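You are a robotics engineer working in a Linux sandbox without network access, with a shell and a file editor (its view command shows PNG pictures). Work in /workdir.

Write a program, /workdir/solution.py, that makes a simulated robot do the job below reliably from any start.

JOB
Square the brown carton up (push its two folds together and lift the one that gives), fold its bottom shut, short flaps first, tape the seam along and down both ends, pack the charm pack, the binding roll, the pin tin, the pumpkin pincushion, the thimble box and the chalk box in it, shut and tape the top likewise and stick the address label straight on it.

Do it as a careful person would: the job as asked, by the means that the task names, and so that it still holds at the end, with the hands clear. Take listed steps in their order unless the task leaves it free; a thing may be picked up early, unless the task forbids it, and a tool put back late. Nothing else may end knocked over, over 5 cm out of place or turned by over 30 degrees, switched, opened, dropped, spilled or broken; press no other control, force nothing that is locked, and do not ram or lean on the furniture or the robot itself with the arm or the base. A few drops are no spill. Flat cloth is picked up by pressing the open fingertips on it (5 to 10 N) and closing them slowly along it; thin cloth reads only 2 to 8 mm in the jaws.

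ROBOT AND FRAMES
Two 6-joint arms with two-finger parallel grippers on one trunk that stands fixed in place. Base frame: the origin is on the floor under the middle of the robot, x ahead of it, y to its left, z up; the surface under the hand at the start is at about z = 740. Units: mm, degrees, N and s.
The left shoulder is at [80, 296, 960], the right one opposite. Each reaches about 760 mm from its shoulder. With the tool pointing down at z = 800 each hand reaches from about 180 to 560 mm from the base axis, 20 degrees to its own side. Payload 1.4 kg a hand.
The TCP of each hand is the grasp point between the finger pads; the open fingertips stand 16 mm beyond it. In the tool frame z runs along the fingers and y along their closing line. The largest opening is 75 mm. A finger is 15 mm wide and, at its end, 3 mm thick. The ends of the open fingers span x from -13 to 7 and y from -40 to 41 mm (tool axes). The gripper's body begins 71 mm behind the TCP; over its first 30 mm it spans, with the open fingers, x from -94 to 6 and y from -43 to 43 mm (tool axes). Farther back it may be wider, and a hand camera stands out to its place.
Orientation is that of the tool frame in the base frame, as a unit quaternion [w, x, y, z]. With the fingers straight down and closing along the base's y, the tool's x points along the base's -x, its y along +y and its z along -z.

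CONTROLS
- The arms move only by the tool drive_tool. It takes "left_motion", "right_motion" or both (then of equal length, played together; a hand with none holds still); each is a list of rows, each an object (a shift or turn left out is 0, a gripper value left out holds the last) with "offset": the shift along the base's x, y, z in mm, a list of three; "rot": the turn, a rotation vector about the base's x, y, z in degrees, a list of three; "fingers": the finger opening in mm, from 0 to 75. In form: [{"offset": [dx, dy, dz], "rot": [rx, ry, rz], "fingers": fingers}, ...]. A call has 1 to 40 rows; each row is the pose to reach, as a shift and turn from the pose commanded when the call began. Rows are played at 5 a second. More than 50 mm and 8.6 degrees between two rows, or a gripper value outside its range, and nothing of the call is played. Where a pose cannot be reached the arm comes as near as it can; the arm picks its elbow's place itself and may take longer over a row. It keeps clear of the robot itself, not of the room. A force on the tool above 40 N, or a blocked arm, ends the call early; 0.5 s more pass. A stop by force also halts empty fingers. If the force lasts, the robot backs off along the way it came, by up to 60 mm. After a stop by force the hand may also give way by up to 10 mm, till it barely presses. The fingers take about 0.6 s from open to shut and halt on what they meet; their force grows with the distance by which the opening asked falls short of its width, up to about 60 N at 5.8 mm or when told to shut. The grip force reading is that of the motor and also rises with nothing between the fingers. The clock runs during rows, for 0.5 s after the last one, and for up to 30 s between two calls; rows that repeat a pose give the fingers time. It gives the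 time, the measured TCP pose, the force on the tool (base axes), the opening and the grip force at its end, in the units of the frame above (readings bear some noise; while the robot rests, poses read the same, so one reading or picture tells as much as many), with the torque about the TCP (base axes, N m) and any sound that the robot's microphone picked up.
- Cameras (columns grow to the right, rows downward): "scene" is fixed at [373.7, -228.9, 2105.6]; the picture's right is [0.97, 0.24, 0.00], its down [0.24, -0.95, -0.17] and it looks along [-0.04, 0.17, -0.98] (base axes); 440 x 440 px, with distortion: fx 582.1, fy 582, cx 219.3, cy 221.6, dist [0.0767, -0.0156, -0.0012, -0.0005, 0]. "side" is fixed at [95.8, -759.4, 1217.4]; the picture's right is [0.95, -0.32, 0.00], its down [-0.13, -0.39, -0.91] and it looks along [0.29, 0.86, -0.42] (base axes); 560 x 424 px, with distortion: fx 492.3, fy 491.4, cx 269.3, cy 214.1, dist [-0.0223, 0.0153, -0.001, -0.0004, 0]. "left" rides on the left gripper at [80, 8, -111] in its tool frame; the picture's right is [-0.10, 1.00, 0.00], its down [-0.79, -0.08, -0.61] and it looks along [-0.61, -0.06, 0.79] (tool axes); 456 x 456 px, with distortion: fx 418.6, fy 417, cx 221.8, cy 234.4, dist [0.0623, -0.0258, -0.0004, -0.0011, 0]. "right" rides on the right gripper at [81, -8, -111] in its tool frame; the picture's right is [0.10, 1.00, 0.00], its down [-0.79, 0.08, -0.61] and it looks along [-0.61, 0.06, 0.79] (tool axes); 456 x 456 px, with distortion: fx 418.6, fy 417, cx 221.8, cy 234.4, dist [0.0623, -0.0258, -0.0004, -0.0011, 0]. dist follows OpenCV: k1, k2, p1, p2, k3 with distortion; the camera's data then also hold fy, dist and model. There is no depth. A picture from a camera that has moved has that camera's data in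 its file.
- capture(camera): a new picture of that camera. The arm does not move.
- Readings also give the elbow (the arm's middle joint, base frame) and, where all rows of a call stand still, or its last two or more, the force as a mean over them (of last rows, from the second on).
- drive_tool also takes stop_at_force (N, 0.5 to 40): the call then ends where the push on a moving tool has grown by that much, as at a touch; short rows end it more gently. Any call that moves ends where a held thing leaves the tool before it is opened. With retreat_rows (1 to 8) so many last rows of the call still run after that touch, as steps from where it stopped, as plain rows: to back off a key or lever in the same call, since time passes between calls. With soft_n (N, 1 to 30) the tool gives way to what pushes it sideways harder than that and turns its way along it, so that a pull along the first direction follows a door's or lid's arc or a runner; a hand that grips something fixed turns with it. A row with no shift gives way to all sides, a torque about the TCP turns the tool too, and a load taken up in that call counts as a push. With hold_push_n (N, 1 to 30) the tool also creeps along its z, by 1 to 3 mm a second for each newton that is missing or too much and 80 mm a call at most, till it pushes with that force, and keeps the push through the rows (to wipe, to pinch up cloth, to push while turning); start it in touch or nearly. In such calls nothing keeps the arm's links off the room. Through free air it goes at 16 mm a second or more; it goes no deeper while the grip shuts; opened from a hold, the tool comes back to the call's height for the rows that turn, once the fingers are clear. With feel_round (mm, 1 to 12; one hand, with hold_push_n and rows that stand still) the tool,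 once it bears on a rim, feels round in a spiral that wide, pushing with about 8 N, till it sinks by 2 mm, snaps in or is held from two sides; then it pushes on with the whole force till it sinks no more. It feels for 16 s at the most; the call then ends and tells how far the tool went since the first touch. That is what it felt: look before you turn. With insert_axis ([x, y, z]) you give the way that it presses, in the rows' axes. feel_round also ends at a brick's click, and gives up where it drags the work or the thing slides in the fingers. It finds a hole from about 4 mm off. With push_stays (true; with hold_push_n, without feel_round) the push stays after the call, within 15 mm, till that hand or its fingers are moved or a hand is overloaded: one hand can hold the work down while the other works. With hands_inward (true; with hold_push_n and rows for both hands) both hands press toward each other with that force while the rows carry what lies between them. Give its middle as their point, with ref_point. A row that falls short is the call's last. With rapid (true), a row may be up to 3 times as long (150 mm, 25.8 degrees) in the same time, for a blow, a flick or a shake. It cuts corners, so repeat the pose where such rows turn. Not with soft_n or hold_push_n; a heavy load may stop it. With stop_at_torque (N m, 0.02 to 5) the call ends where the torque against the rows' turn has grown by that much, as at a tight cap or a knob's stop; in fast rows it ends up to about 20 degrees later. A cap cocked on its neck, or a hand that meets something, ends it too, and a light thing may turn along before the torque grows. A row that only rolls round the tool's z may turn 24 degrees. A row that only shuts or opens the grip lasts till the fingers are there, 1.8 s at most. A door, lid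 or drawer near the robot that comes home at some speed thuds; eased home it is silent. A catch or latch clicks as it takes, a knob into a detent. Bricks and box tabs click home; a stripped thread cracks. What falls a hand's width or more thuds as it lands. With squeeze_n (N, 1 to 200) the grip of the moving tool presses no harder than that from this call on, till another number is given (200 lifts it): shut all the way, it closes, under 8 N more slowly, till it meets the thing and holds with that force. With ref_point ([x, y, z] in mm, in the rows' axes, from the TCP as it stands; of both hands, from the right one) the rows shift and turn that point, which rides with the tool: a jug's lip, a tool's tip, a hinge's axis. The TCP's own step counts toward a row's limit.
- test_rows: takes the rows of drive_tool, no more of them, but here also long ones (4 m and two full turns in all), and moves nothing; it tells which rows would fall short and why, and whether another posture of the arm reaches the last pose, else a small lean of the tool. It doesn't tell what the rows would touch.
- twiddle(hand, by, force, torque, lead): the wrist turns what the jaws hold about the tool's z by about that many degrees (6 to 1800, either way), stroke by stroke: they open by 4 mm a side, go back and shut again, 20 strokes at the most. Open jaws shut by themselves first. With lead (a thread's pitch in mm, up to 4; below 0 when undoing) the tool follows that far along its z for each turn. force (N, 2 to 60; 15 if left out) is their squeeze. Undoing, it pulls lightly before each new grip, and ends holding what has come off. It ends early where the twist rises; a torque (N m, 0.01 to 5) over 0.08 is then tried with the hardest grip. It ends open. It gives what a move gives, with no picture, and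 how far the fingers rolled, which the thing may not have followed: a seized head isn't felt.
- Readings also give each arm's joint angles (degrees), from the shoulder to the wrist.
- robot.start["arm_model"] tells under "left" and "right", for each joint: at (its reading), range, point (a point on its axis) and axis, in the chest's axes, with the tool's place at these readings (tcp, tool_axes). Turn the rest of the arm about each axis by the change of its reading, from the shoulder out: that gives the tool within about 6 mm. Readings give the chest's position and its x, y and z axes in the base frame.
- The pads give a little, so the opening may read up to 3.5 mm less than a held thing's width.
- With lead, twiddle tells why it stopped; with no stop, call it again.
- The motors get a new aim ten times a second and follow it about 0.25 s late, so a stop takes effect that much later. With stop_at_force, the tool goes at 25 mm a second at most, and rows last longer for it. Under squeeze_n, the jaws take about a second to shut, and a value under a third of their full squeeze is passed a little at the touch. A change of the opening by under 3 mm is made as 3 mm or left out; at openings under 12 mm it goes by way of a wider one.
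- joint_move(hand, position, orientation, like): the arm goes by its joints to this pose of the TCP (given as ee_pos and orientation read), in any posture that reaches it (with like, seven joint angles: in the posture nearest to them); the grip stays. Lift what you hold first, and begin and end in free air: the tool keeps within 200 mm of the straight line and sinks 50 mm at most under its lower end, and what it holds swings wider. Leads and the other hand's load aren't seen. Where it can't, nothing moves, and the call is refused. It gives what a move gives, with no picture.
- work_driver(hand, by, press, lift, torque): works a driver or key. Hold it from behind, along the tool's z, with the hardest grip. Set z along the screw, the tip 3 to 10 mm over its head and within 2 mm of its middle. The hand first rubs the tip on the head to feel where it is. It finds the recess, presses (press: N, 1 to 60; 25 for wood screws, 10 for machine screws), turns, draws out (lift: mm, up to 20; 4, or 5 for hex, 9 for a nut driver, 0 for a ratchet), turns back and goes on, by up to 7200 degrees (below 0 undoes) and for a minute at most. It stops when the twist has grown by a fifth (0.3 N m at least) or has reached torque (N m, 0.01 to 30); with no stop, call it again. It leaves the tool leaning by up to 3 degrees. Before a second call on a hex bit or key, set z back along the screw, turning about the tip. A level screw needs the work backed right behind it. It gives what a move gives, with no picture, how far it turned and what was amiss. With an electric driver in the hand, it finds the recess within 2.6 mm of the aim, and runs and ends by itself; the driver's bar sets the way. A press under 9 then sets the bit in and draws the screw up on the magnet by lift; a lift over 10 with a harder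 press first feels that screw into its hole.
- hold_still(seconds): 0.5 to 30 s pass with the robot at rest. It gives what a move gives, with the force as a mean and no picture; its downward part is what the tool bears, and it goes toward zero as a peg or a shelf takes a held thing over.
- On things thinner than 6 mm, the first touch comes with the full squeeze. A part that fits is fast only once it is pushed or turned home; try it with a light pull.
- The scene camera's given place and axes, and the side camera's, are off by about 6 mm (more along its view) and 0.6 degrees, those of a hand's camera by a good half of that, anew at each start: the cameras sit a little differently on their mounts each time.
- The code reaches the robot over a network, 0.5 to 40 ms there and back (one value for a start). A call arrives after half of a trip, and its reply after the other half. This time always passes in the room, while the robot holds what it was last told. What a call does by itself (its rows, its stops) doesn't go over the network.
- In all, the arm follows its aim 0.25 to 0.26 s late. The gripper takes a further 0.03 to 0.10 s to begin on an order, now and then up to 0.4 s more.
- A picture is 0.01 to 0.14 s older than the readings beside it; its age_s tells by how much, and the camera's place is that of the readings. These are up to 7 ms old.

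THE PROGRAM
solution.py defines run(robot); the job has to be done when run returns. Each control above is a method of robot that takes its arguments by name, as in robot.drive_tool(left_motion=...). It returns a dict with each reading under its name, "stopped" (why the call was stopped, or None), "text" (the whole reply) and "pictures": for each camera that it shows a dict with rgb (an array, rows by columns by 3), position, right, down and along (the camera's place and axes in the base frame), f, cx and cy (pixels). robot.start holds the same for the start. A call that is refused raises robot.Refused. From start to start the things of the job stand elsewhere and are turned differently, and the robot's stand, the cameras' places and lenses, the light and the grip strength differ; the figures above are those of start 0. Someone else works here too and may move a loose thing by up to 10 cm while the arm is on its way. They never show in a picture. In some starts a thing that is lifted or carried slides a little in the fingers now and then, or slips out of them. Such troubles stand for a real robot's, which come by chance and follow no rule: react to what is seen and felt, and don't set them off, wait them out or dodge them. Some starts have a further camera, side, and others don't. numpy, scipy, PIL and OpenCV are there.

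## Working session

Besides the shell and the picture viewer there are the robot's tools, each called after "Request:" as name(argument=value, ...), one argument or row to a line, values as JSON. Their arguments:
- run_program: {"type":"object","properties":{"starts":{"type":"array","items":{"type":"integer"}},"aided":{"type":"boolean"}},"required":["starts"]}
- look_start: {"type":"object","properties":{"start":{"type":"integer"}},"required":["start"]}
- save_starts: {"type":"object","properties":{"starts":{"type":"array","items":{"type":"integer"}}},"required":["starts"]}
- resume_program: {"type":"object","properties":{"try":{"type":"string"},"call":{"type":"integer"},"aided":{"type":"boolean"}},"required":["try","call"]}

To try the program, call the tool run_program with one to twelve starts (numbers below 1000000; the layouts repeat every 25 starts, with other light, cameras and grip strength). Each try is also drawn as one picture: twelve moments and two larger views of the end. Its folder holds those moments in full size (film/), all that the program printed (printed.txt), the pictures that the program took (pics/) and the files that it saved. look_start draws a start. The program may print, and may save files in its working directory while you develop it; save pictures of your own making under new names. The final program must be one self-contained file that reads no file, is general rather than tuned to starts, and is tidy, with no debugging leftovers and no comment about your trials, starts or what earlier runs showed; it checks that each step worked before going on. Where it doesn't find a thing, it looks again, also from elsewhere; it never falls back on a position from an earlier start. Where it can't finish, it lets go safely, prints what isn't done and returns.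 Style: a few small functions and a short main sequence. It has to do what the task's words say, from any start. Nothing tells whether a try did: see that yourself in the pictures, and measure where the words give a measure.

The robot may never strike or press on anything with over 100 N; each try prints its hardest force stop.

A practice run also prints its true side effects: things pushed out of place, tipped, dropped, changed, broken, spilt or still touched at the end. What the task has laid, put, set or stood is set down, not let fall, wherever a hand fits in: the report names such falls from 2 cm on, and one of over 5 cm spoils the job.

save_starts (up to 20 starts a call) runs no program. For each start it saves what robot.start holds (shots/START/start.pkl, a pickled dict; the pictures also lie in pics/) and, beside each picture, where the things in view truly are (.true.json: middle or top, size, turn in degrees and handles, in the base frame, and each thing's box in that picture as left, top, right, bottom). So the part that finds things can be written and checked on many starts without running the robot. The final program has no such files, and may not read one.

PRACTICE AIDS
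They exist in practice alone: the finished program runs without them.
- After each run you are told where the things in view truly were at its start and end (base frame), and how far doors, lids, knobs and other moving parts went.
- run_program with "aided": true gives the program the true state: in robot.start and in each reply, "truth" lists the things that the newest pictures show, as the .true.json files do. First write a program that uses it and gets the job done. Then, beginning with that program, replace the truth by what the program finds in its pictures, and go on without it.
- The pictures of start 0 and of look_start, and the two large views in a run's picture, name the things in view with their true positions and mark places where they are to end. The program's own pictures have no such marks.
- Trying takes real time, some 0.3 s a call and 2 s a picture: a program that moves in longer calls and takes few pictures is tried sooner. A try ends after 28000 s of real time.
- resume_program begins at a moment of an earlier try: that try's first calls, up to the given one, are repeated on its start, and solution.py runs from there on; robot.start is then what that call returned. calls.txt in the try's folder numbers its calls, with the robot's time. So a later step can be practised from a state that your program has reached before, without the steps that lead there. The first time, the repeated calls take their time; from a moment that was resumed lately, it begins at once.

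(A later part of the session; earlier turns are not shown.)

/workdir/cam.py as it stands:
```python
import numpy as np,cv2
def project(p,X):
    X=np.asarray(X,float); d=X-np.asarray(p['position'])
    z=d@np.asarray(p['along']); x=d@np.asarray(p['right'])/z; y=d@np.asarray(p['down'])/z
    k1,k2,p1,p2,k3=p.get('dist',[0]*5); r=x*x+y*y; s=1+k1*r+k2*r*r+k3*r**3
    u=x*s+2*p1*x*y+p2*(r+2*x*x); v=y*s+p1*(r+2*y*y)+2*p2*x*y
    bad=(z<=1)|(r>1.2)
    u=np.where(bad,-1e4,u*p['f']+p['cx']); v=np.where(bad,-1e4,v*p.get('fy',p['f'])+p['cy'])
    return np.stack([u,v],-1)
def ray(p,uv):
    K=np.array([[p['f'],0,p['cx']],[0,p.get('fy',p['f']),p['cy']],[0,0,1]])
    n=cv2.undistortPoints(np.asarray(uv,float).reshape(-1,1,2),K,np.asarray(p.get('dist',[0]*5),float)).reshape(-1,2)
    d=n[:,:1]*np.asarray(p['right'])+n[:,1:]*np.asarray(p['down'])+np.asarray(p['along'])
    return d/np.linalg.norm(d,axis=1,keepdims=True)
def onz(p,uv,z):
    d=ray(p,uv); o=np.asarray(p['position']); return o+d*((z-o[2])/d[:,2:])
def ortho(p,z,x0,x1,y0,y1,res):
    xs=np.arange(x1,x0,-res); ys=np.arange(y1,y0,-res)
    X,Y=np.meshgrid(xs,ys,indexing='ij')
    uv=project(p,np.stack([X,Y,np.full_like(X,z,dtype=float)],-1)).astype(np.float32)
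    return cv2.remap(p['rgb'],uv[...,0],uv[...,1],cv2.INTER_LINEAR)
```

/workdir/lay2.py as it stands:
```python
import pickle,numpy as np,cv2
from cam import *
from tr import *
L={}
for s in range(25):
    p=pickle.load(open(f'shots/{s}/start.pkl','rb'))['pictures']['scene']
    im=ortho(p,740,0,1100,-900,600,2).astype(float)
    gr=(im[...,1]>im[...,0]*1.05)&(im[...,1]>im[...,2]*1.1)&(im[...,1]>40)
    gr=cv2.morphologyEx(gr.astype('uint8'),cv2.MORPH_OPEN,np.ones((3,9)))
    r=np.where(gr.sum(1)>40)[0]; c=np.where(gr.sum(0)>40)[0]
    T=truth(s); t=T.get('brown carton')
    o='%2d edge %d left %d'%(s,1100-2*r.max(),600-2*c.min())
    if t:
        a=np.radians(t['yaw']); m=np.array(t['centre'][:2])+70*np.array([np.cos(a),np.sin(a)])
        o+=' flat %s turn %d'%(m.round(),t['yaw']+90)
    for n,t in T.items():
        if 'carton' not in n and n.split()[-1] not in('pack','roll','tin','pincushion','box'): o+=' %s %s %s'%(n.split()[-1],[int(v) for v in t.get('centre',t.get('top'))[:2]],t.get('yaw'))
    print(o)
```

```bash
cd /workdir; for f in exp/lib1.py exp/sq.py exp/f2.py exp/f6.py exp/f7.py exp/f8.py; do echo "#### $f"; cat $f; done
```

```text
#### exp/lib1.py

def way(*L): return {h:[l[h] for l in L] for h in SIDE}
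def attitudes(hand, p, tilts=(10,22,34,46,58,68), turns=range(-90,91,30), rolls=range(-100,101,20)):
    az = heading(p - vec(60,300*SIDE[hand],0))
    return [rotmat((az+t)*Z) @ rotmat(-a*Y) @ rotmat((r-t)*Z) @ DOWN for a in tilts for t in turns for r in rolls]
def hinge(rim, d):
    """frame on a flap's crease: x outward, z up; d = 0, 180 long flaps; 90, 270 short"""
    return rim * upright((0,0,0), d) * Pose((101,0,-4) if d % 180 else (71,0,0))
def flap(rim, d, a): return hinge(rim,d) * Pose(R=rotmat(-a*Y))
def flap_block(rim, d, a): return Block(flap(rim,d,a)*Pose(35*Z), (4, 136 if d % 180 else 196, 70))
def carton_blocks(rim, short, long):
    h=rim.p[2]-TABLE
    return [Block(rim*Pose(-h/2*Z),(146,206,h))]+[flap_block(rim,d,short if d%180 else long) for d in (0,90,180,270)]
def pair(g, spots, scenes, width=0):
    """spots: hand -> points; scenes: per point (blocks, touched)"""
    good={}
    for h in SIDE:
        r=[(best([R],lambda R:(room(g.arms[h],tip(p,R),width,*s) for p,s in zip(spots[h],scenes)))[1],k,R) for k,R in enumerate(attitudes(h,spots[h][0]))]
        good[h]=[(v,R,arm_balls(g.arms[h],tip(spots[h][-2],R),width)) for v,k,R in sorted(r,reverse=True)[:60]]
    def rate(o):
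        yield o[0][0]; yield o[1][0]
        yield between(o[0][2],o[1][2])*.5
    o,r=best(itertools.product(good['left'],good['right']),rate)
    return dict(left=o[0][1],right=o[1][1]),r
def fold_pair(g, rim, ds, others, end, M, offs=(-40,0,40)):
    def rad(a): return np.interp(a,(0,90),(52,45))
    def spot(d,a,off): return flap(rim,d,a)*vec(5,off*(1 if d==ds['left'] else -1),rad(a))
    A=(-25,0,30,60,90,end)
    scenes=[([flap_block(rim,d+90,others) for d in ds.values()] if others<45 else [],[flap_block(rim,d,max(a,0)) for d in ds.values()]+[flap_block(rim,d,180) for d in (0,90,180,270)]) for a in A]
    r,off,R=max(((r,off,R) for off in offs for R,r in [pair(g,{h:[spot(d,a,off) for a in A] for h,d in ds.items()},scenes)]),key=lambda x:x[0])
    log('fold',r,off,[(R[h][:,2],R[h][:,0]) for h in R])
    def at(a,dz=0): return {h:tip(spot(d,a,off)+dz*Z,R[h]) for h,d in ds.items()}
    for h in SIDE: travel(g,h,at(-25,30)[h],0); state(g,'came')
    g.move(**at(-20),speed=80); g.move(**at(0),speed=80); snap(g,'left',tag='a0')
    for a0,a1 in((0,15),(15,30),(30,60),(60,90),(90,end)):
        g.play({h:[(at(a)[h],-flap(rim,d,a).R[:,0]*min(a/15,1)*M/rad(a)) for a in np.linspace(a0,a1,7)[1:]] for h,d in ds.items()}); state(g,'a%d'%a1)
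    snap(g,'side')
    g.move(**way(at(end),at(90),at(60),at(30,10),at(0,50)),speed=100); state(g,'free')
def true_rim(g, z=912):
    snap(g,'side',tag='look')
    t=g.T['brown carton']; a=g.T['brown carton right wall']['now']; y=t['yaw']
    return upright(vec(*t['centre'][:2],z)+71.5*vec(cos(y+a),sin(y+a),0),y+90)
ROLLER=vec(141,-50,0); REV=Pose((-52,-17,0),axes(-Z,X))
def gun_at(rim,s,z,th,x=0):
    R=rim.R@np.column_stack([(0,sin(th),-cos(th)),(0,-cos(th),-sin(th)),(-1,0,0)])
    return Pose(rim*vec(x,s,z)-R@ROLLER,R)*REV
#### exp/sq.py

def run(robot):
    g = dev0(robot)
    RL = axes(vec(0,-.8,-1), -X); RR = axes(vec(0,.1,-1), Y)
    def atl(*p): return Pose(vec(*p) - RL @ vec(0,0,16), RL)
    def at(*p): return Pose(vec(*p) - RR @ vec(0,0,16), RR)
    x = 325
    g.swing(left=atl(x, 90, 880), right=at(x, -280, 880), fingers=dict(left=0, right=20))
    zl, zr = 743.5, 746.5
    g.move(left=atl(x, 88, 746), right=at(x, -276, zr + 6), speed=80)
    g.move(left=atl(x, 78, zl), right=at(x, -268, zr + 6), push=dict(left=-2*Z)); state(g)
    f = 18
    g.move(left=atl(x, 80, zl), right=at(x, -266, zr + 6), push=dict(left=vec(0,-f,-2-f*.2), right=f*Y)); state(g, 'push%d' % f)
    g.move(right=at(x, -264, zr + 30), push=dict(right=f*Y), speed=30); state(g, 'lift')
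    def arc(a, r=140, out=4): return at(x, -121 - r * cos(a) - out, zr + r * sin(a))
    f = 6
    g.move(left=atl(x, 80, zl), right=arc(20), push=dict(left=vec(0,-f,-4), right=f*Y), speed=40); state(g, 'a20')
    g.move(right=arc(30), push=dict(right=f*Y), speed=40); state(g, 'a30')
    g.move(left=atl(x, 80, zl), right=arc(45, 135), push=dict(left=vec(0,-2,-4), right=2*Y), speed=40); state(g, 'a45')
    for a in (60, 75, 90):
        g.move(right=arc(a, 132), speed=60)
    g.robot.hold_still(seconds=30)
    g.move(right=g.right.goal + -110 * Y, speed=40); state(g, 'release after 30s')
    g.robot.hold_still(seconds=30); g.grip(right=60); state(g, 'after 30s more')
    # straddle the corner
    def strad(a):
        R = axes(vec(0, sin(110 - a / 2 - 30), -cos(110 - a / 2 - 30)), -X)
        return Pose(vec(345, -120 - 140 * cos(a), 746 + 140 * sin(a)) + R[:, 2] * 6, R)
    g.move(right=g.right.goal + vec(0, -30, 30)); g.swing(right=strad(45) + vec(0, -40, 20))
    g.move(right=[strad(40) + vec(0, -40, 0), strad(45)]); snap(g, 'right')
    for a in (70, 90, 105):
        g.move(right=strad(a), push=dict(right=vec(0, 3, -4 if a > 80 else 0)), speed=60); state(g, 'a%d' % a)
    snap(g, 'right', 'side')
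    g.move(right=strad(105), push=dict(right=vec(0, 1, -8)))
    g.move(left=[g.left.goal + vec(0, 20, 30), g.left.goal + vec(0, 170, 150)]); state(g, 'left away')
    for a in (120, 135, 145):
        g.move(right=strad(a), push=dict(right=vec(0, 0, -4)), speed=60); state(g, 'a%d' % a)
    snap(g, 'right', 'side')
    g.move(right=[strad(120), strad(100) + 40 * Z, strad(90) + 80 * Z], speed=60)
    snap(g, 'side'); keep(g)
#### exp/f2.py

def way(*L): return {h:[l[h] for l in L] for h in SIDE}
def standing(K, K1, lam, sig, cam):
    def hold(deep,a=0,up=0): return Pose((-121,0,72),rotmat(a*Y)) * tip(vec(deep,0,up), axes(vec(cos(sig),sin(sig),0), cam*vec(-sin(sig),cos(sig),0)))
    def tilted(M,r,foot): return M*Pose(foot,rotmat(r*Y))*Pose((-121,0,72))
    f0,f1=vec(121,0,-72),vec(-72,0,-121)
    return [K*hold(-20,lam,8),K*hold(25,lam,10),tilted(K,lam/2,f0)*hold(27,lam/2,23),tilted(K,lam,f0)*hold(28),tilted(K,lam,f0+15*Z)*hold(28),
      tilted(K1,70,f1+15*Z)*hold(28),tilted(K1,70,f1+Z)*hold(28),tilted(K1,90,f1)*hold(22,-20,-5),tilted(K1,90,f1)*hold(22,-20,-5)+50*Z]
def run(robot):
    g = dev0(robot)
    K=upright((386,-28,813),-3); K1=upright((400,-70,861),15)
    o,r=best(itertools.product((30,),range(-30,76,15),(1,-1)),lambda o:(room(g.right,p,30,[],[Block(K,(102,204,144))] if k<2 else ()) for k,p in enumerate(standing(K,K1,*o))))
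    log(o,r)
    if r<2: return
    P=standing(K,K1,*o)
    g.swing(right=P[0]+70*Z,fingers=dict(right=50))
    g.move(right=P[:2],speed=80); snap(g,'side',tag='under')
    g.move(right=P[2:4],speed=60); state(g,'hooked')
    g.grip(rows=4,right=0,squeeze=30); state(g,'gripped')
    for p in P[4:7]: g.move(right=p,speed=80); state(g)
    snap(g,'side')
    g.grip(right=35); g.move(right=P[7:],speed=60); snap(g,'side')
    def hands(z, half, lean=.6):
        return {h:K1*tip(vec(0,s*half,z), axes(vec(0,-s*lean,-1),-X)) for h,s in SIDE.items()}
    def flap(a,r=55): return hands(47+r*cos(a)+4*sin(a),100-r*sin(a)+4*cos(a))
    g.swing(**hands(170,140),fingers=dict(right=0))
    g.move(**flap(-25))
    for a in (0,20,-20,40,-10,65,0,90,20,115,50,135,60):
        b=getattr(g,'a',-25); g.a=a
        g.move(**way(*[flap(x) for x in np.linspace(b,a,5)[1:]]),speed=50); state(g,'f%d'%a)
        if a==135: snap(g,'side')
    snap(g,'side')
    keep(g)
#### exp/f6.py
def run(robot):
    g = dev0(robot)
    rim=true_rim(g); log(rim.p)
    g.things['carton']=carton_blocks(rim,0,0)
    for d in (90,270):
        sh=g.T['brown carton right wall']['now']-90
        H=rim*Pose((0,101*sin(d),-4))*upright((0,0,0),d+sh)
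        G=H.inv()*tip(H.p+48*Z-3*rim.R[:,0],rotmat(sh*Z)@rim.R@rotmat(-30*Y)@DOWN)
        def held(a): return H*Pose(R=rotmat(-a*Y))*G
        log([g.right.margin(held(a)) for a in (0,30,58)])
        travel(g,'right',held(0)+45*Z,40); g.move(right=held(0)); g.grip(right=0,squeeze=25); state(g,'gripped')
        g.play(dict(right=[(held(a),-3*Z) for a in np.linspace(0,60,12)])); state(g,'g60')
        g.play(dict(right=[(held(a),-1*Z) for a in np.linspace(55,26,6)])); g.grip(right=30); state(g,'let go')
        g.move(right=held(26)*Pose(-45*Z),speed=80)
    rim=true_rim(g); log(rim.p)
    g.things['carton']=carton_blocks(rim,26,0)
    RR=rim.R@rotmat(-30*Y)@DOWN
    RL=rim.R@rotmat(-80*Z)@rotmat(-42*Y)@DOWN
    def left(a,r=48): return tip(flap(rim,90,a)*vec(4,0,r),RL)
    def right(a,r=48): return tip(flap(rim,270,a)*vec(3,-5,r)+38*rim.R[:,1],RR)
    travel(g,'left',left(-5)+30*Z,0); travel(g,'right',right(0)+45*Z,75)
    g.move(left=[left(0),left(25)],right=[right(0),right(25)],speed=80); state(g,'a0')
    g.right.point=vec(0,-37,16)
    for a in(42,60,80):
        g.lead(left=[left(a)],right=[right(a)]); state(g,'a%d'%a)
    g.lead(left=[left(98,38)]); state(g,'l98')
    g.lead(right=[right(80,62)],near=2); state(g,'slid')
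    g.right.point=vec(0,0,16)
    g.lead(right=[right(92,63)],near=2); state(g,'down')
    g.move(left=left(98,36)+rim.R@vec(0,50,70)); g.lead(right=[right(92,63)],near=2); snap(g,'side',tag='held')
    g.things['carton']=carton_blocks(rim,90,0)
    def spot(a): return flap(rim,0,a)*vec(5,65,50)
    o=arm_balls(g.right,g.right.pose,75)
    R,r=best(attitudes('left',spot(0)),lambda R:(room(g.left,tip(spot(a),R),0,[],[flap_block(rim,0,max(a,0))],o) for a in (-25,0,30,60)))
    log(r,R[:,2],R[:,0])
    travel(g,'left',tip(spot(-25),R)+20*Z,0); g.move(left=[tip(spot(-20),R),tip(spot(0),R)],speed=80); state(g,'far0')
    for a in(15,30,45,60):
        g.lead(left=[tip(spot(a),R)]); state(g,'a%d'%a)
    snap(g,'side')
    keep(g)
#### exp/f7.py
def run(robot):
    g = dev0(robot)
    rim=true_rim(g); g.things['carton']=carton_blocks(rim,26,0)
    RR=rim.R@rotmat(-30*Y)@DOWN
    RL=rim.R@rotmat(-85*Z)@rotmat(-62*Y)@DOWN
    def left(a): return tip(flap(rim,90,a)*vec(6,0,np.interp(a,(25,80),(45,30))),RL)
    def right(a,r=48): return tip(flap(rim,270,a)*vec(3,-5,r)+38*rim.R[:,1],RR)
    travel(g,'left',left(-15)+10*Z,0); travel(g,'right',right(0)+45*Z,75)
    g.move(left=[left(0),left(25)],right=[right(0),right(25)],speed=80); state(g,'a0')
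    g.right.point=vec(0,-37,16)
    for a in(42,60,80):
        g.lead(left=[left(a)],right=[right(a)]); state(g,'a%d'%a)
    g.lead(left=[left(98)],near=2); state(g,'l98')
    g.lead(right=[right(80,62)],near=2); state(g,'slid')
    g.right.point=vec(0,0,16)
    g.lead(right=[right(90,63)],near=2); state(g,'down')
    g.move(left=left(98)+rim.R@vec(0,40,20)); g.lead(right=[right(90,63)],near=2); state(g,'held')
    g.things['carton']=carton_blocks(rim,90,0)
    R=rim.R@rotmat(-90*Z)@rotmat(-58*Y)@DOWN
    G=flap(rim,0,0).inv()*tip(flap(rim,0,0)*vec(0,74,48),R)
    def held(a): return flap(rim,0,a)*G
    o=arm_balls(g.right,g.right.pose,75)
    log([(g.left.margin(held(a)),between(arm_balls(g.left,held(a),3),o)) for a in (0,20,42)])
    travel(g,'left',held(0)*Pose(-45*Z),40); g.move(left=held(0),speed=80); g.grip(left=0,squeeze=25); state(g,'gripped')
    g.play(dict(left=[(held(a),-4*Z) for a in np.linspace(0,42,9)])); snap(g,'side',tag='g42')
    g.left.point=G.inv()*vec(0,74,0)
    g.move(left=held(42),push=dict(left=-12*Z))
    g.move(right=g.right.goal+rim.R@vec(0,-15,95),speed=80); state(g,'out')
    RN=rim.R@rotmat(35*Z)@rotmat(-40*Y)@DOWN
    def near(a): return tip(flap(rim,180,a)*vec(6,0,48),RN)
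    g.things['carton'][1]=flap_block(rim,0,42)
    travel(g,'right',near(-25),0); g.move(right=near(0),speed=80)
    for a in(15,30,50,70,90):
        g.lead(right=[near(a)]); state(g,'n%d'%a)
    g.move(right=near(90),push=dict(right=-14*Z)); snap(g,'side')
    g.play(dict(left=[(held(a),-1*Z) for a in np.linspace(42,18,6)])); g.grip(left=50)
    g.left.point=vec(0,25,16)
    def far(a): return tip(flap(rim,0,a)*vec(3,68,45)-26*rim.R[:,0],R)
    g.move(left=far(18))
    for a in(35,55,75,90):
        g.lead(left=[far(a)]); state(g,'f%d'%a)
    g.left.point=vec(0,0,16)
    g.move(left=far(90),push=dict(left=-18*Z)); state(g,'press')
    g.move(right=g.right.goal+60*Z); snap(g,'side',tag='shut')
    keep(g)
#### exp/f8.py
def run(robot):
    g = dev0(robot)
    rim=true_rim(g)
    R=rim.R@rotmat(-90*Z)@rotmat(-58*Y)@DOWN
    G=flap(rim,0,0).inv()*tip(flap(rim,0,0)*vec(0,70,48),R)
    def held(a): return flap(rim,0,a)*G
    def near(a): return tip(flap(rim,180,a)*vec(4,-55,np.interp(a,(0,90),(56,42))),rim.R@rotmat(28*Z)@rotmat(-np.interp(a,(0,90),(58,40))*Y)@DOWN)
    g.things['carton']=carton_blocks(rim,90,0); g.things['carton'][1]=flap_block(rim,0,45)
    travel(g,'right',near(-25),0); g.move(right=near(0),speed=80); state(g,'n0')
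    for a in(15,30,50,70,90):
        g.lead(right=[near(a)],left=[held(46)]); state(g,'n%d'%a)
    g.play(dict(left=[(held(a),-4*Z) for a in np.linspace(42,70,6)])); snap(g,'side',tag='g70')
    g.play(dict(left=[(held(a),-1*Z) for a in np.linspace(70,35,6)])); g.grip(left=24)
    g.move(left=g.left.goal*Pose(-50*Z),speed=80); state(g,'gone')
    g.move(right=[near(70),near(45),near(40)+50*Z],speed=80)
    g.move(right=g.right.goal+rim.R@vec(-20,-120,0))
    rim=true_rim(g); g.left.point=vec(0,0,16)
    R=rim.R@rotmat(-85*Z)@rotmat(-50*Y)@DOWN
    def both(z): return tip(rim*vec(z/9,72,z),R)
    g.things['carton']=carton_blocks(rim,90,40)
    travel(g,'left',both(70),75)
    g.move(left=both(42))
    for z in (30,15,3): g.lead(left=[both(z)],limit=25,near=2); state(g,'z%d'%z)
    snap(g,'side',tag='shut')
    keep(g)
```

```bash
cd /workdir; for f in exp/t5.py exp/t8.py exp/t9.py exp/t10.py exp/u1.py exp/u5.py exp/u6.py exp/l1.py exp/l2.py exp/c1.py; do echo "#### $f"; cat $f; done; python3 lay2.py
```

```text
#### exp/t5.py
ROLLER=vec(141,-50,0)
def run(robot):
    g = dev0(robot)
    gun0 = upright((382,-363,769),10); gun1=upright((400,-380,769),62)
    nat = Pose((-75,-17,0), DOWN); rev=Pose((-52,-17,0),axes(-Z,X))
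    g.right.point=vec(0,0,16)
    travel(g,'right',gun0*nat+70*Z,55)
    g.move(right=gun0*nat+2*Z, speed=100); g.grip(rows=4,right=0,squeeze=200); state(g,'gripped')
    g.right.load=(4.3, nat.inv()*vec(20,-5,0))
    g.move(right=[gun0*nat+25*Z,gun1*nat+25*Z,gun1*nat+2*Z], speed=80); g.right.load=(0,0*Z); g.move(right=gun1*nat+2*Z)
    g.grip(right=55); g.move(right=gun1*nat+90*Z); snap(g,'side',tag='turned',show=('tape gun',))
    log([k for k in g.T])
    t=[v for k,v in g.T.items() if 'tape' in k][0]; gun1=upright(t['centre'],t['yaw'])
    g.things['gun']=[Block(gun1,(310,130,58))]
    travel(g,'right',gun1*rev+80*Z,55); del g.things['gun']
    g.move(right=gun1*rev+2*Z, speed=100); g.grip(rows=4,right=0); state(g,'gripped')
    g.right.load=(4.3, rev.inv()*vec(20,-5,0))
    g.move(right=gun1*rev+80*Z, speed=80); snap(g,'side','right',tag='lifted',show=('tape gun',))
    B=[(u,-17,0,18) for u in(-140,-110)]+[(34,10,0,60),(100,-30,0,32),(135,-42,0,28)]
    g.right.held=np.array([[*(rev.inv()*vec(*b[:3])),b[3]] for b in B])
    rim=true_rim(g); g.rim=rim
    g.things['carton']=carton_blocks(rim,90,80)
    def gun(s,z,th):
        R=rim.R@np.column_stack([(0,sin(th),-cos(th)),(0,-cos(th),-sin(th)),(-1,0,0)])
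        return Pose(rim*vec(0,s,z)-R@ROLLER,R)*rev
    for a in((-140,-30,0),(-114,-30,0),(-100,13,0),(0,13,0),(40,13,-20),(100,13,-45),(114,-50,-50)): log(a,joints('right',gun(*a)))
    travel(g,'right',gun(-150,0,0)); snap(g,'side','right',tag='ready',show=('tape gun',))
    keep(g)
#### exp/t8.py
def run(robot):
    g = dev0(robot); rim=g.rim; T=rim.R[:,1]; r=g.right
    def st(tag,pic=0):
        (snap(g,'side',tag=tag) if pic else 0); log(tag,'roller',rim.inv()*(r.pose*r.point),r.push@rim.R,r.force@rim.R)
    ok=False
    for th in(0,25,45):
        g.move(right=[gun_at(rim,-120,-55,th)],speed=60)
        for f in(1.5,3,4.5,6):
            g.move(right=gun_at(rim,-113,-55,th),push=dict(right=f*T),rest=2); ok='rip' in g.reply['text'].replace('grip',''); st('th%d f%.1f'%(th,f))
            if ok: break
        if ok: break
    st('stuck',1)
    for z in(-20,10):
        g.move(right=gun_at(rim,-113,z,th),push=dict(right=4*T+1*Z),speed=40); st('z%d'%z)
    g.move(right=gun_at(rim,-95,18,th),push=dict(right=2*T),speed=40); st('corner',1)
    g.move(right=gun_at(rim,-90,14,th),push=dict(right=2*T-8*Z),speed=40)
    g.move(right=gun_at(rim,10,14,0),push=dict(right=2*T-8*Z),speed=40); st('mid',1)
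    g.move(left=g.left.goal); g.move(left=[g.left.goal+30*Z]); st('free',1)
    g.things={}; travel(g,'left',Pose((230,480,990),DOWN))
    g.move(right=gun_at(rim,90,14,-55),push=dict(right=2*T-8*Z),speed=40,spin=20); st('end',1)
    g.move(right=gun_at(rim,102,14,-55),push=dict(right=2*T-2*Z),speed=40); st('edge')
    g.play(dict(right=[(gun_at(rim,103+13*sin(a),13*cos(a),-55),2*T*cos(a)-2*Z) for a in np.linspace(0,90,7)])); st('corner',1)
    g.move(right=gun_at(rim,110,-55,-55),push=dict(right=-2*Z),speed=40); st('down',1)
    for th in(-45,-35,-25,-15):
        g.move(right=gun_at(rim,116,-60,th),push=dict(right=-2*Z),speed=40); ok='snap' in g.reply['text']; st('cut%d'%th)
        if ok: break
    g.move(right=[gun_at(rim,150,-60,th),gun_at(rim,150,50,th)],speed=60); st('off',1)
    g.move(right=[gun_at(rim,-220,50,0)],speed=100); snap(g,'side','scene')
    rim=true_rim(g)
    travel(g,'left',looking('left',rim*vec(0,100,-20),-T-.8*Z+.4*X,260,-Z)); snap(g,'left')
    keep(g)
#### exp/t9.py
def run(robot):
    g = dev0(robot); rim=g.rim; T=rim.R[:,1]; r=g.right
    def st(tag,pic=0):
        t=g.reply['t']; (snap(g,'side',tag=tag) if pic else 0); log(tag,rim.inv()*(r.pose*r.point),np.round(r.force@rim.R),t)
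    def rip(): return 'rip' in g.reply['text'].replace('grip','')
    for th in(0,25,45):
        g.move(right=[gun_at(rim,-120,-42,th)],speed=60)
        for f in(.7,1.5,3,4.5):
            g.move(right=gun_at(rim,-113,-42,th),push=dict(right=f*T),rest=2); ok=rip(); st('th%d f%.1f'%(th,f))
            if ok: break
        if ok: break
    g.move(right=[gun_at(rim,-135,-42,th),gun_at(rim,-135,-10,0)],speed=60); st('off',1)
    g.move(right=[gun_at(rim,-135,-40,th),gun_at(rim,-115,-40,th)],speed=60)
    for z in(-32,-24,-16,-8,0):
        g.move(right=gun_at(rim,-113,z,th),push=dict(right=max(f,2)*T),speed=40); st('z%d'%z)
    g.move(right=[gun_at(rim,-108,12,th),gun_at(rim,-92,14,th),gun_at(rim,-92,14,0)],speed=40); st('corner',1)
    for s,f in((-85,1),(-70,1),(-55,1),(-45,2),(-35,2),(-25,3),(-15,3),(-5,4),(5,4),(15,5),(25,5)):
        g.move(right=gun_at(rim,s,14,0),push=dict(right=-f*Z),speed=40); st('s%d f%d'%(s,f),s in(-55,-35,-15,25))
    g.move(left=g.left.goal); g.move(left=[g.left.goal+30*Z])
    g.things={}; travel(g,'left',Pose((230,480,990),DOWN))
    g.move(right=gun_at(rim,25,14,-55),push=dict(right=-4*Z),speed=40,spin=20); st('turned',1)
    for s in(35,45,55,65,75,85,95):
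        g.move(right=gun_at(rim,s,14,-55),push=dict(right=-4*Z),speed=40); st('s%d'%s,s in(65,95))
    g.move(right=gun_at(rim,95,14,-55));g.move(right=gun_at(rim,110,50,-55)); st('up',1)
    keep(g)
#### exp/t10.py
def run(robot):
    g = dev0(robot); rim=g.rim; T=rim.R[:,1]; r=g.right
    def st(tag,pic=0):
        (snap(g,'side',tag=tag) if pic else 0); log(tag,rim.inv()*(r.pose*r.point),np.round(r.force@rim.R))
    B=[(u,-17,0,18) for u in(-140,-110)]+[(34+38*cos(a),10+38*sin(a),0,30) for a in range(0,360,60)]+[(100,-30,0,30),(135,-42,0,28)]
    r.held=np.array([[*(REV.inv()*vec(*b[:3])),b[3]] for b in B])
    g.move(right=[gun_at(rim,-120,-42,0)],speed=60)
    g.move(right=gun_at(rim,-113,-42,0),push=dict(right=4.5*T),rest=2); st('start')
    g.move(right=gun_at(rim,-113,0,0),push=dict(right=4.5*T),speed=30); st('up')
    g.move(right=[gun_at(rim,-108,12,0),gun_at(rim,-92,14,0)],speed=40); st('corner')
    g.move(right=gun_at(rim,-92,14,0),push=dict(right=-6*Z),speed=40)
    g.move(right=gun_at(rim,-10,14,0),push=dict(right=-6*Z),speed=40); st('mid',1)
    g.move(left=g.left.goal); g.move(left=[g.left.goal+30*Z]); st('free',1)
    P=[gun_at(rim,*a) for a in((10,14,0),(90,14,-30),(113,-20,-55),(113,-50,-55),(116,-60,-35))]
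    O=[arm_balls(r,p,22) for p in P]; O=(np.vstack([o[0] for o in O]),np.concatenate([o[1] for o in O]))
    bl=carton_blocks(rim,90,90); g.things={'carton':bl}
    o,v=best([tip(rim*vec(56,s,3),R) for s in(40,70) for R in attitudes('left',rim.p,tilts=(22,34,46,58,68),turns=range(-90,31,15),rolls=range(-100,101,25))],lambda p:[room(g.left,p,0,[],bl,O)])
    log(v,rim.inv()*(o*vec(0,0,16)),o.R[:,2]@rim.R,o.R[:,0]@rim.R)
    travel(g,'left',o+25*Z,0); g.move(left=o,speed=40); g.move(left=o,push=dict(left=-16*Z)); st('held',1)
    g.move(right=gun_at(rim,92,14,-30),push=dict(right=-6*Z),speed=40,spin=20); st('end',1)
    g.move(right=gun_at(rim,92,14,-30))
    g.move(right=[gun_at(rim,110,14,-40),gun_at(rim,118,4,-55),gun_at(rim,115,-9,-55)],speed=40,spin=20); st('corner',1)
    g.move(right=gun_at(rim,115,-9,-55),left=o,push=dict(right=-5.5*T,left=-16*Z+3*T),rest=2); st('wall',1)
    g.move(right=gun_at(rim,115,-50,-55),push=dict(right=-5.5*T),speed=30); st('down',1)
    for th in(-45,-35,-25,-15):
        g.move(right=gun_at(rim,115,-55,th),push=dict(right=-5.5*T),speed=40); ok='snap' in g.reply['text']; st('cut%d'%th)
        if ok: break
    g.move(right=gun_at(rim,115,-55,th),left=o,push=dict(left=-10*Z))
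    g.move(right=[gun_at(rim,135,-50,th),gun_at(rim,135,50,th)],speed=60); st('off',1)
    g.move(right=[gun_at(rim,-220,50,0)],speed=100); g.move(left=o); g.move(left=o+40*Z); snap(g,'side')
    travel(g,'left',looking('left',rim*vec(0,100,-20),-T-.8*Z+.4*X,260,-Z)); snap(g,'left')
    keep(g)
#### exp/u1.py
def run(robot):
    g = dev0(robot); r=g.right; r.point=vec(0,0,16)
    rim=true_rim(g); T=rim.R[:,1]; g.things={'carton':carton_blocks(rim,90,90)}
    gun1=upright((420,-400,769),62)
    travel(g,'right',gun1*REV+80*Z); g.move(right=gun1*REV+2*Z,speed=60); r.load=(0,0*Z); r.held=np.zeros((0,4)); g.move(right=gun1*REV+2*Z)
    g.grip(right=55); g.move(right=gun1*REV+100*Z)
    def spot(h,out,z,x=-10): return rim*vec(x,SIDE[h]*(103+out),z-172)
    disc=[Block(rim*Pose((-10,0,-60)),(250,206,300))]
    R={}
    for h in SIDE:
        R[h],v=best(attitudes(h,spot(h,0,80)),lambda R:(room(g.arms[h],tip(spot(h,0,z),R),0,[],disc) for z in(80,140))); log(h,v,R[h][:,2]@rim.R,R[h][:,0]@rim.R)
    def at(out,z): return {h:tip(spot(h,out,z),R[h]) for h in SIDE}
    for h in SIDE: travel(g,h,at(30,80)[h],0)
    g.lead(**way(at(10,80)),near=2); g.move(**at(3,80),speed=30)
    P={h:-SIDE[h]*4*T for h in SIDE}
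    g.move(**at(3,80),push=P); snap(g,'side',tag='clamp')
    for z in(92,102,112,122,135):
        g.move(**at(3,z),push=P,speed=20,rest=3); snap(g,'side',tag='z%d'%z)
    for z in(110,95): g.move(**at(3,z),push=P,speed=20); snap(g,'side',tag='z%d'%z)
    g.move(**at(3,95)); g.move(**at(30,95)); snap(g,'side',tag='off')
    keep(g)
#### exp/u5.py
def run(robot):
    g = dev0(robot); B={h:g.arms[h].goal for h in SIDE}; P={h:g.arms[h].push*8/4 for h in SIDE}
    N=vec(cos(22),sin(22),0)
    def at(x,z,out=0): return {h:B[h]+((z-80)*Z+(x+10)*N-unit(P[h])*out) for h in SIDE}
    def st(tag):
        snap(g,'side',tag=tag)
    x0,z0=-10,80
    for (x,z),R,x1,z1 in(((-36,142),179,-20,109),((-42,108),151,-60,105)):
        g.move(**at(x0,z0)); g.move(**way(at(x0,z0,10),at(x,z,10),at(x,z)),speed=50)
        g.move(**at(x,z),push=P); st('clamp')
        g.move(**at(x1,R+9),push=P,speed=25,rest=2); st('up')
        g.move(**way(at(x1+10,R-3),at(x1+30,R*.93),at(x1+53,R*.86)),push=P,speed=25); st('over')
        x0,z0=x1+53,z1
        g.move(**at(x0,z0),push=P,speed=25); st('down')
    g.move(**at(x0,z0)); g.move(**at(x0,z0,40)); st('off')
    keep(g)
#### exp/u6.py
def run(robot):
    g = dev0(robot); B={h:g.arms[h].goal for h in SIDE}; P={h:g.arms[h].push for h in SIDE}
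    N=vec(cos(22),sin(22),0); T=np.cross(Z,N)
    def at(x,z,out=0,a=0): return {h:tip(B[h]*vec(0,0,16)+((z-109)*Z+(x-33)*N-unit(P[h])*out),rotmat(a*T)@B[h].R) for h in SIDE}
    def st(tag): snap(g,'side',tag=tag)
    x,z,R,x1=-12,92,123,-50
    g.move(**at(33,109)); g.move(**way(at(33,109,10),at(x,z,10,-5),at(x,z,0,-5)),speed=50)
    g.move(**at(x,z,0,-5),push=P); st('clamp')
    g.move(**at(x1,R+12,0,-5),push=P,speed=25,rest=2); st('up')
    g.move(**at(x1,R+12,0,30),push=P,spin=15,rest=2); st('turned')
    g.move(**way(at(x1+10,R-3,0,30),at(x1+25,R*.9,0,30),at(x1+35,R*.8,0,30)),push=P,speed=25); st('over')
    g.move(**at(x1+35,80,0,30),push=P,speed=25); st('down')
    g.move(**at(x1+35,80,0,30)); g.move(**at(x1+35,80,40,30)); st('off')
    keep(g)
#### exp/l1.py
def run(robot):
    g = dev0(robot); rim=upright((363,-86,912),22); T=rim.R[:,1]
    L=upright((531,205,815),0); g.things['feeder']=[Block(L*Pose((37,0,-38)),(120,120,75))]
    def st(tag): snap(g,'left','right',tag=tag,show=('address label',))
    travel(g,'right',looking('right',L*vec(-30,0,0),vec(.25,1,-.55),330,-Z))
    H=tip(vec(-30,0,0),rotmat(28*Y)@axes(X,-Y))
    log(joints('left',L*H))
    travel(g,'left',L*H+vec(-30,0,8),30); st('before')
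    g.move(left=L*H,speed=40); g.lead(left=[L*H],near=1.5); g.grip(rows=4,left=0,squeeze=15); st('pinched')
    g.move(left=L*H+vec(-10,0,15),speed=20); st('peel')
    g.move(left=L*H+vec(-20,0,70),speed=30); st('up')
    M=rim*upright((-37,40,9),-90)*Pose(R=rotmat(-5*Y))
    travel(g,'right',looking('right',M.p,vec(.2,1,-.6),300,-Z))
    g.move(left=L*H+vec(-60,0,170)); travel(g,'left',M*H+50*Z); st('over')
    g.move(left=M*H,speed=30); st('down')
    g.grip(left=8); st('open')
    g.move(left=M*H+40*T,speed=30); st('out')
    keep(g)
#### exp/l2.py
def run(robot):
    g = dev0(robot); rim=upright((363,-86,912),22); T=rim.R[:,1]
    def st(tag): snap(g,'side',tag=tag,show=('address label','brown carton'))
    H=tip(vec(-30,0,0),rotmat(28*Y)@axes(X,-Y))
    M=rim*upright((-37,40,9),-90)*Pose(R=rotmat(-5*Y))
    R=rim.R@rotmat(20*Z)@rotmat(-25*Y)@DOWN
    def on(s,z): return tip(rim*vec(-37,s,z),R)
    travel(g,'right',on(-15,40),0); g.move(right=on(-15,3),speed=60); g.move(right=on(-15,3),push=dict(right=-8*Z)); st('pressed')
    g.grip(left=8); st('open')
    g.move(left=M*H+20*T,speed=30); st('out20')
    g.move(left=M*H+45*T+5*Z,speed=30); st('out45'); snap(g,'left','right')
    g.move(right=on(35,3),push=dict(right=-8*Z),speed=30); st('wiped')
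    g.move(right=on(35,3)); g.move(right=on(0,80)); st('off'); snap(g,'left','right')
    keep(g)
#### exp/c1.py
def run(robot):
    g = Rig(robot); views = survey(g); t = time.time()
    pairs = matches(views); log(len(pairs[0]), calibrate(g, views, pairs), time.time() - t)
    log(g.left.errors); log(g.right.errors); log(g.errors); keep(g)
 0 edge 154 left 354 flat [348. -95.] turn 0 label [531, 205] -90.0
 1 edge 314 left 338 flat [529. -54.] turn 68 label [625, 195] -98.0
 2 edge 316 left 188 flat [ 472. -264.] turn -22 label [722, 67] -95.0
 3 edge 320 left 208 flat [ 498. -245.] turn 0 label [681, 55] -90.0
 4 edge 218 left 248 flat [ 398. -195.] turn 0 label [581, 105] -90.0
 5 edge 214 left 160 flat [ 395. -308.] turn 13 label [631, 7] -78.0
 6 edge 314 left 294 flat [ 459. -182.] turn 6 label [720, 181] -89.0
 7 edge 176 left 344 flat [338. -77.] turn 9 label [564, 233] -117.0
 8 edge 322 left 292 flat [ 501. -180.] turn 11 label [702, 149] -62.0
 9 edge 228 left 200 flat [ 370. -276.] turn -8 label [596, 68] -89.0
10 edge 214 left 252 flat [ 442. -227.] turn 9 label [622, 100] -86.0
11 edge 166 left 252 label [509, 161] -104.0
12 edge 218 left 190 flat [ 398. -245.] turn 0 label [581, 55] -90.0
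13 edge 264 left 338 flat [395. -94.] turn 18 label [631, 205] -90.0
14 edge 224 left 254 label [502, 63] -84.0
15 edge 274 left 152 flat [ 438. -344.] turn 0 label [623, -19] -87.0
16 edge 318 left 152 flat [ 459. -224.] turn 0 label [736, -13] -92.0
17 edge 212 left 152 flat [ 418. -286.] turn 27 label [583, 55] -97.0
18 edge 224 left 208 label [592, 107] -105.0
19 edge 170 left 356 flat [ 352. -120.] turn -4 label [560, 246] -97.0 feeder [597, 242] -97.0
20 edge 226 left 270 flat [ 398. -145.] turn 0 label [581, 155] -90.0
21 edge 208 left 190 flat [ 431. -272.] turn -17 label [624, 86] -115.0
22 edge 378 left 180 flat [ 489. -264.] turn 1 label [655, 51] -91.0
23 edge 216 left 290 flat [ 432. -181.] turn 4 label [586, 187] -89.0
24 edge 280 left 332 flat [ 399. -101.] turn 20 label [681, 193] -86.0
```

View /workdir/start0/pics/000_scene.png

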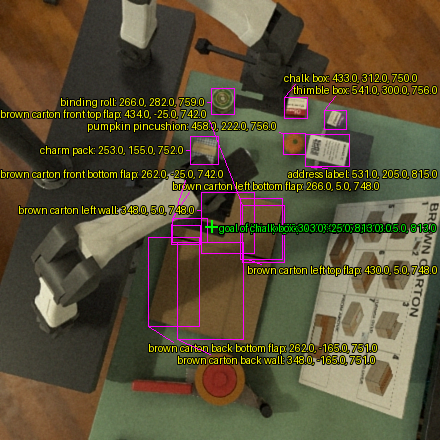

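View /workdir/start0/pics/000_side.png

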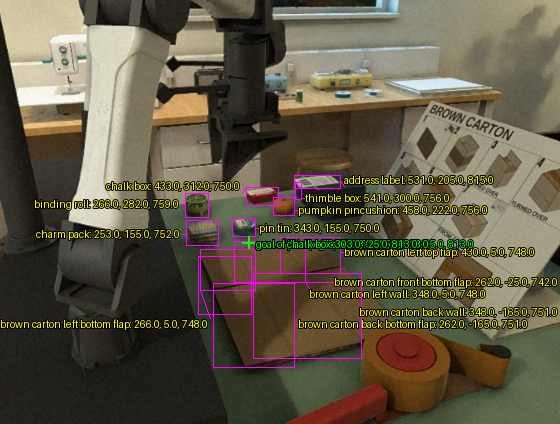

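```bash
cd /workdir; python3 p1.py 057_{0,1,3,7,15,22}; cat tr.py; cat lay.py | head -40; ls shots | head -30; ls runs | tail -8; du -sh runs; df -h . | tail -1
```

```text
057_0 carto [-8.3 1.2] 0.5 (0.90 3.1) gun [-3.2 2.6] 0.1 (0.55 3.2) label NONE ( 4.8) pincu NONE (0.61 6.7) box [-8.8 5.2] 0.3 (0.19 3.5) box NONE (0.32 4.6) roll [-10.2 6.3] 7.0 (0.52 2.8) pack NONE (0.69 5.0) tin [-9.3 3.9] 0.0 (0.51 2.0) 7s
057_1 carto [-6.1 -5.7] -0.7 (0.86 3.8) gun [-5.9 -8.5] -0.9 (0.64 2.5) label NONE ( 5.7) pincu NONE (0.49 6.3) box [-10.8 -9.6] 2.1 (0.31 4.0) box NONE (0.27 5.9) roll NONE (0.31 4.2) pack NONE (0.76 5.9) tin [-9.5 -6.1] -5.0 (0.51 2.1) 8s
057_3 carto NONE (0.90 4.5) gun [-0. 0.4] 0.2 (0.56 2.9) label [-3.2 2.7] 0.5 ( 2.7) pincu NONE (0.55 5.1) box [-3.8 1.9] -0.5 (0.20 1.9) box [-5.9 2. ] -0.3 (0.36 3.7) roll [-1. 3.6] -35.0 (0.54 3.4) pack NONE (0.70 6.4) tin [-1.3 2.5] -20.0 (0.44 1.7) 8s
057_7 carto [-5.1 -4.9] 0.1 (0.89 2.9) gun [-3.2 -7. ] -0.5 (0.51 3.5) label NONE ( inf) pincu NONE (0.68 6.6) box [-1.5 -0.1] -0.8 (0.40 3.6) box [-4.3 -3.8] 3.9 (0.29 3.1) roll [-3.5 -5.6] -35.0 (0.41 2.9) pack [ 375.2 -804.8] 2.9 (0.67 3.6) tin NONE (0.43 6.1) 7s
057_15 carto [-7.4 -2.4] -0.5 (0.87 3.0) gun [-5.2 2.3] 1.5 (0.53 2.8) label NONE ( inf) pincu NONE (0.43 5.2) box [-8.4 2.3] 0.7 (0.14 2.7) box [-9.3 0.8] 1.4 (0.37 2.6) roll NONE (0.47 5.1) pack NONE (0.73 6.3) tin NONE (0.49 6.6) 7s
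057_22 carto [-8.9 -5.7] 0.2 (0.90 3.6) gun [-7. -7.1] 2.8 (0.61 2.8) label NONE ( inf) pincu NONE (0.60 7.2) box [-9.1 -4.2] -1.2 (0.12 3.2) box [-10.7 -3.7] -1.0 (0.29 1.0) roll [-6.6 -4.7] -45.0 (0.61 2.2) pack NONE (0.73 6.5) tin [-12.4 -4.5] 30.0 (0.32 3.6) 7s
import json,glob
def truth(s):
    T={}
    for f in glob.glob(f'shots/{s}/pics/*.true.json'):
        for t in json.load(open(f))['things']: T[t['name']]=t
    return T
import pickle,numpy as np,cv2
from cam import *
from tr import *
o=[]
for s in range(25):
    p=pickle.load(open(f'shots/{s}/start.pkl','rb'))['pictures']['scene']
    r=3.6
    im=ortho(p,750,0,900,-750,450,r)[:,:,::-1].copy(); im=(255*(im/255)**.7).astype('uint8')
    T=truth(s)
    for n,t in T.items():
        if 'size' in t and 'centre' in t:
            c=np.array(t['centre'][:2]);a=np.radians(t['yaw']);u=np.array([np.cos(a),np.sin(a)]);v=np.array([-u[1],u[0]]);w,h=np.array(t['size'][:2])/2
            P=[c+u*i*w+v*j*h for i,j in((1,1),(1,-1),(-1,-1),(-1,1))]
            if n=='brown carton':P=[c+u*i+v*j*121 for i,j in((240,1),(240,-1),(-100,-1),(-100,1))]
            cv2.polylines(im,[np.array([[(450-q[1])/r,(900-q[0])/r] for q in P]).round().astype(int)],1,(0,255,255))
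    for y in(300,-300):cv2.circle(im,(int((450-y)/r),int(840/r)),4,(0,0,255),-1)
    cv2.putText(im,str(s),(2,14),0,.5,(255,255,255),2);o.append(im)
cv2.imwrite('v/a.png',np.vstack([np.hstack(o[i:i+5]) for i in range(0,25,5)]))
0
1
10
11
12
13
14
15
16
17
18
19
2
20
21
22
23
24
3
4
5
6
7
8
9
055_start0
056_start0
057_start0
057_start1
057_start15
057_start22
057_start3
057_start7
832M	runs
/dev/vda        252G  2.4G   79G   3% /
```

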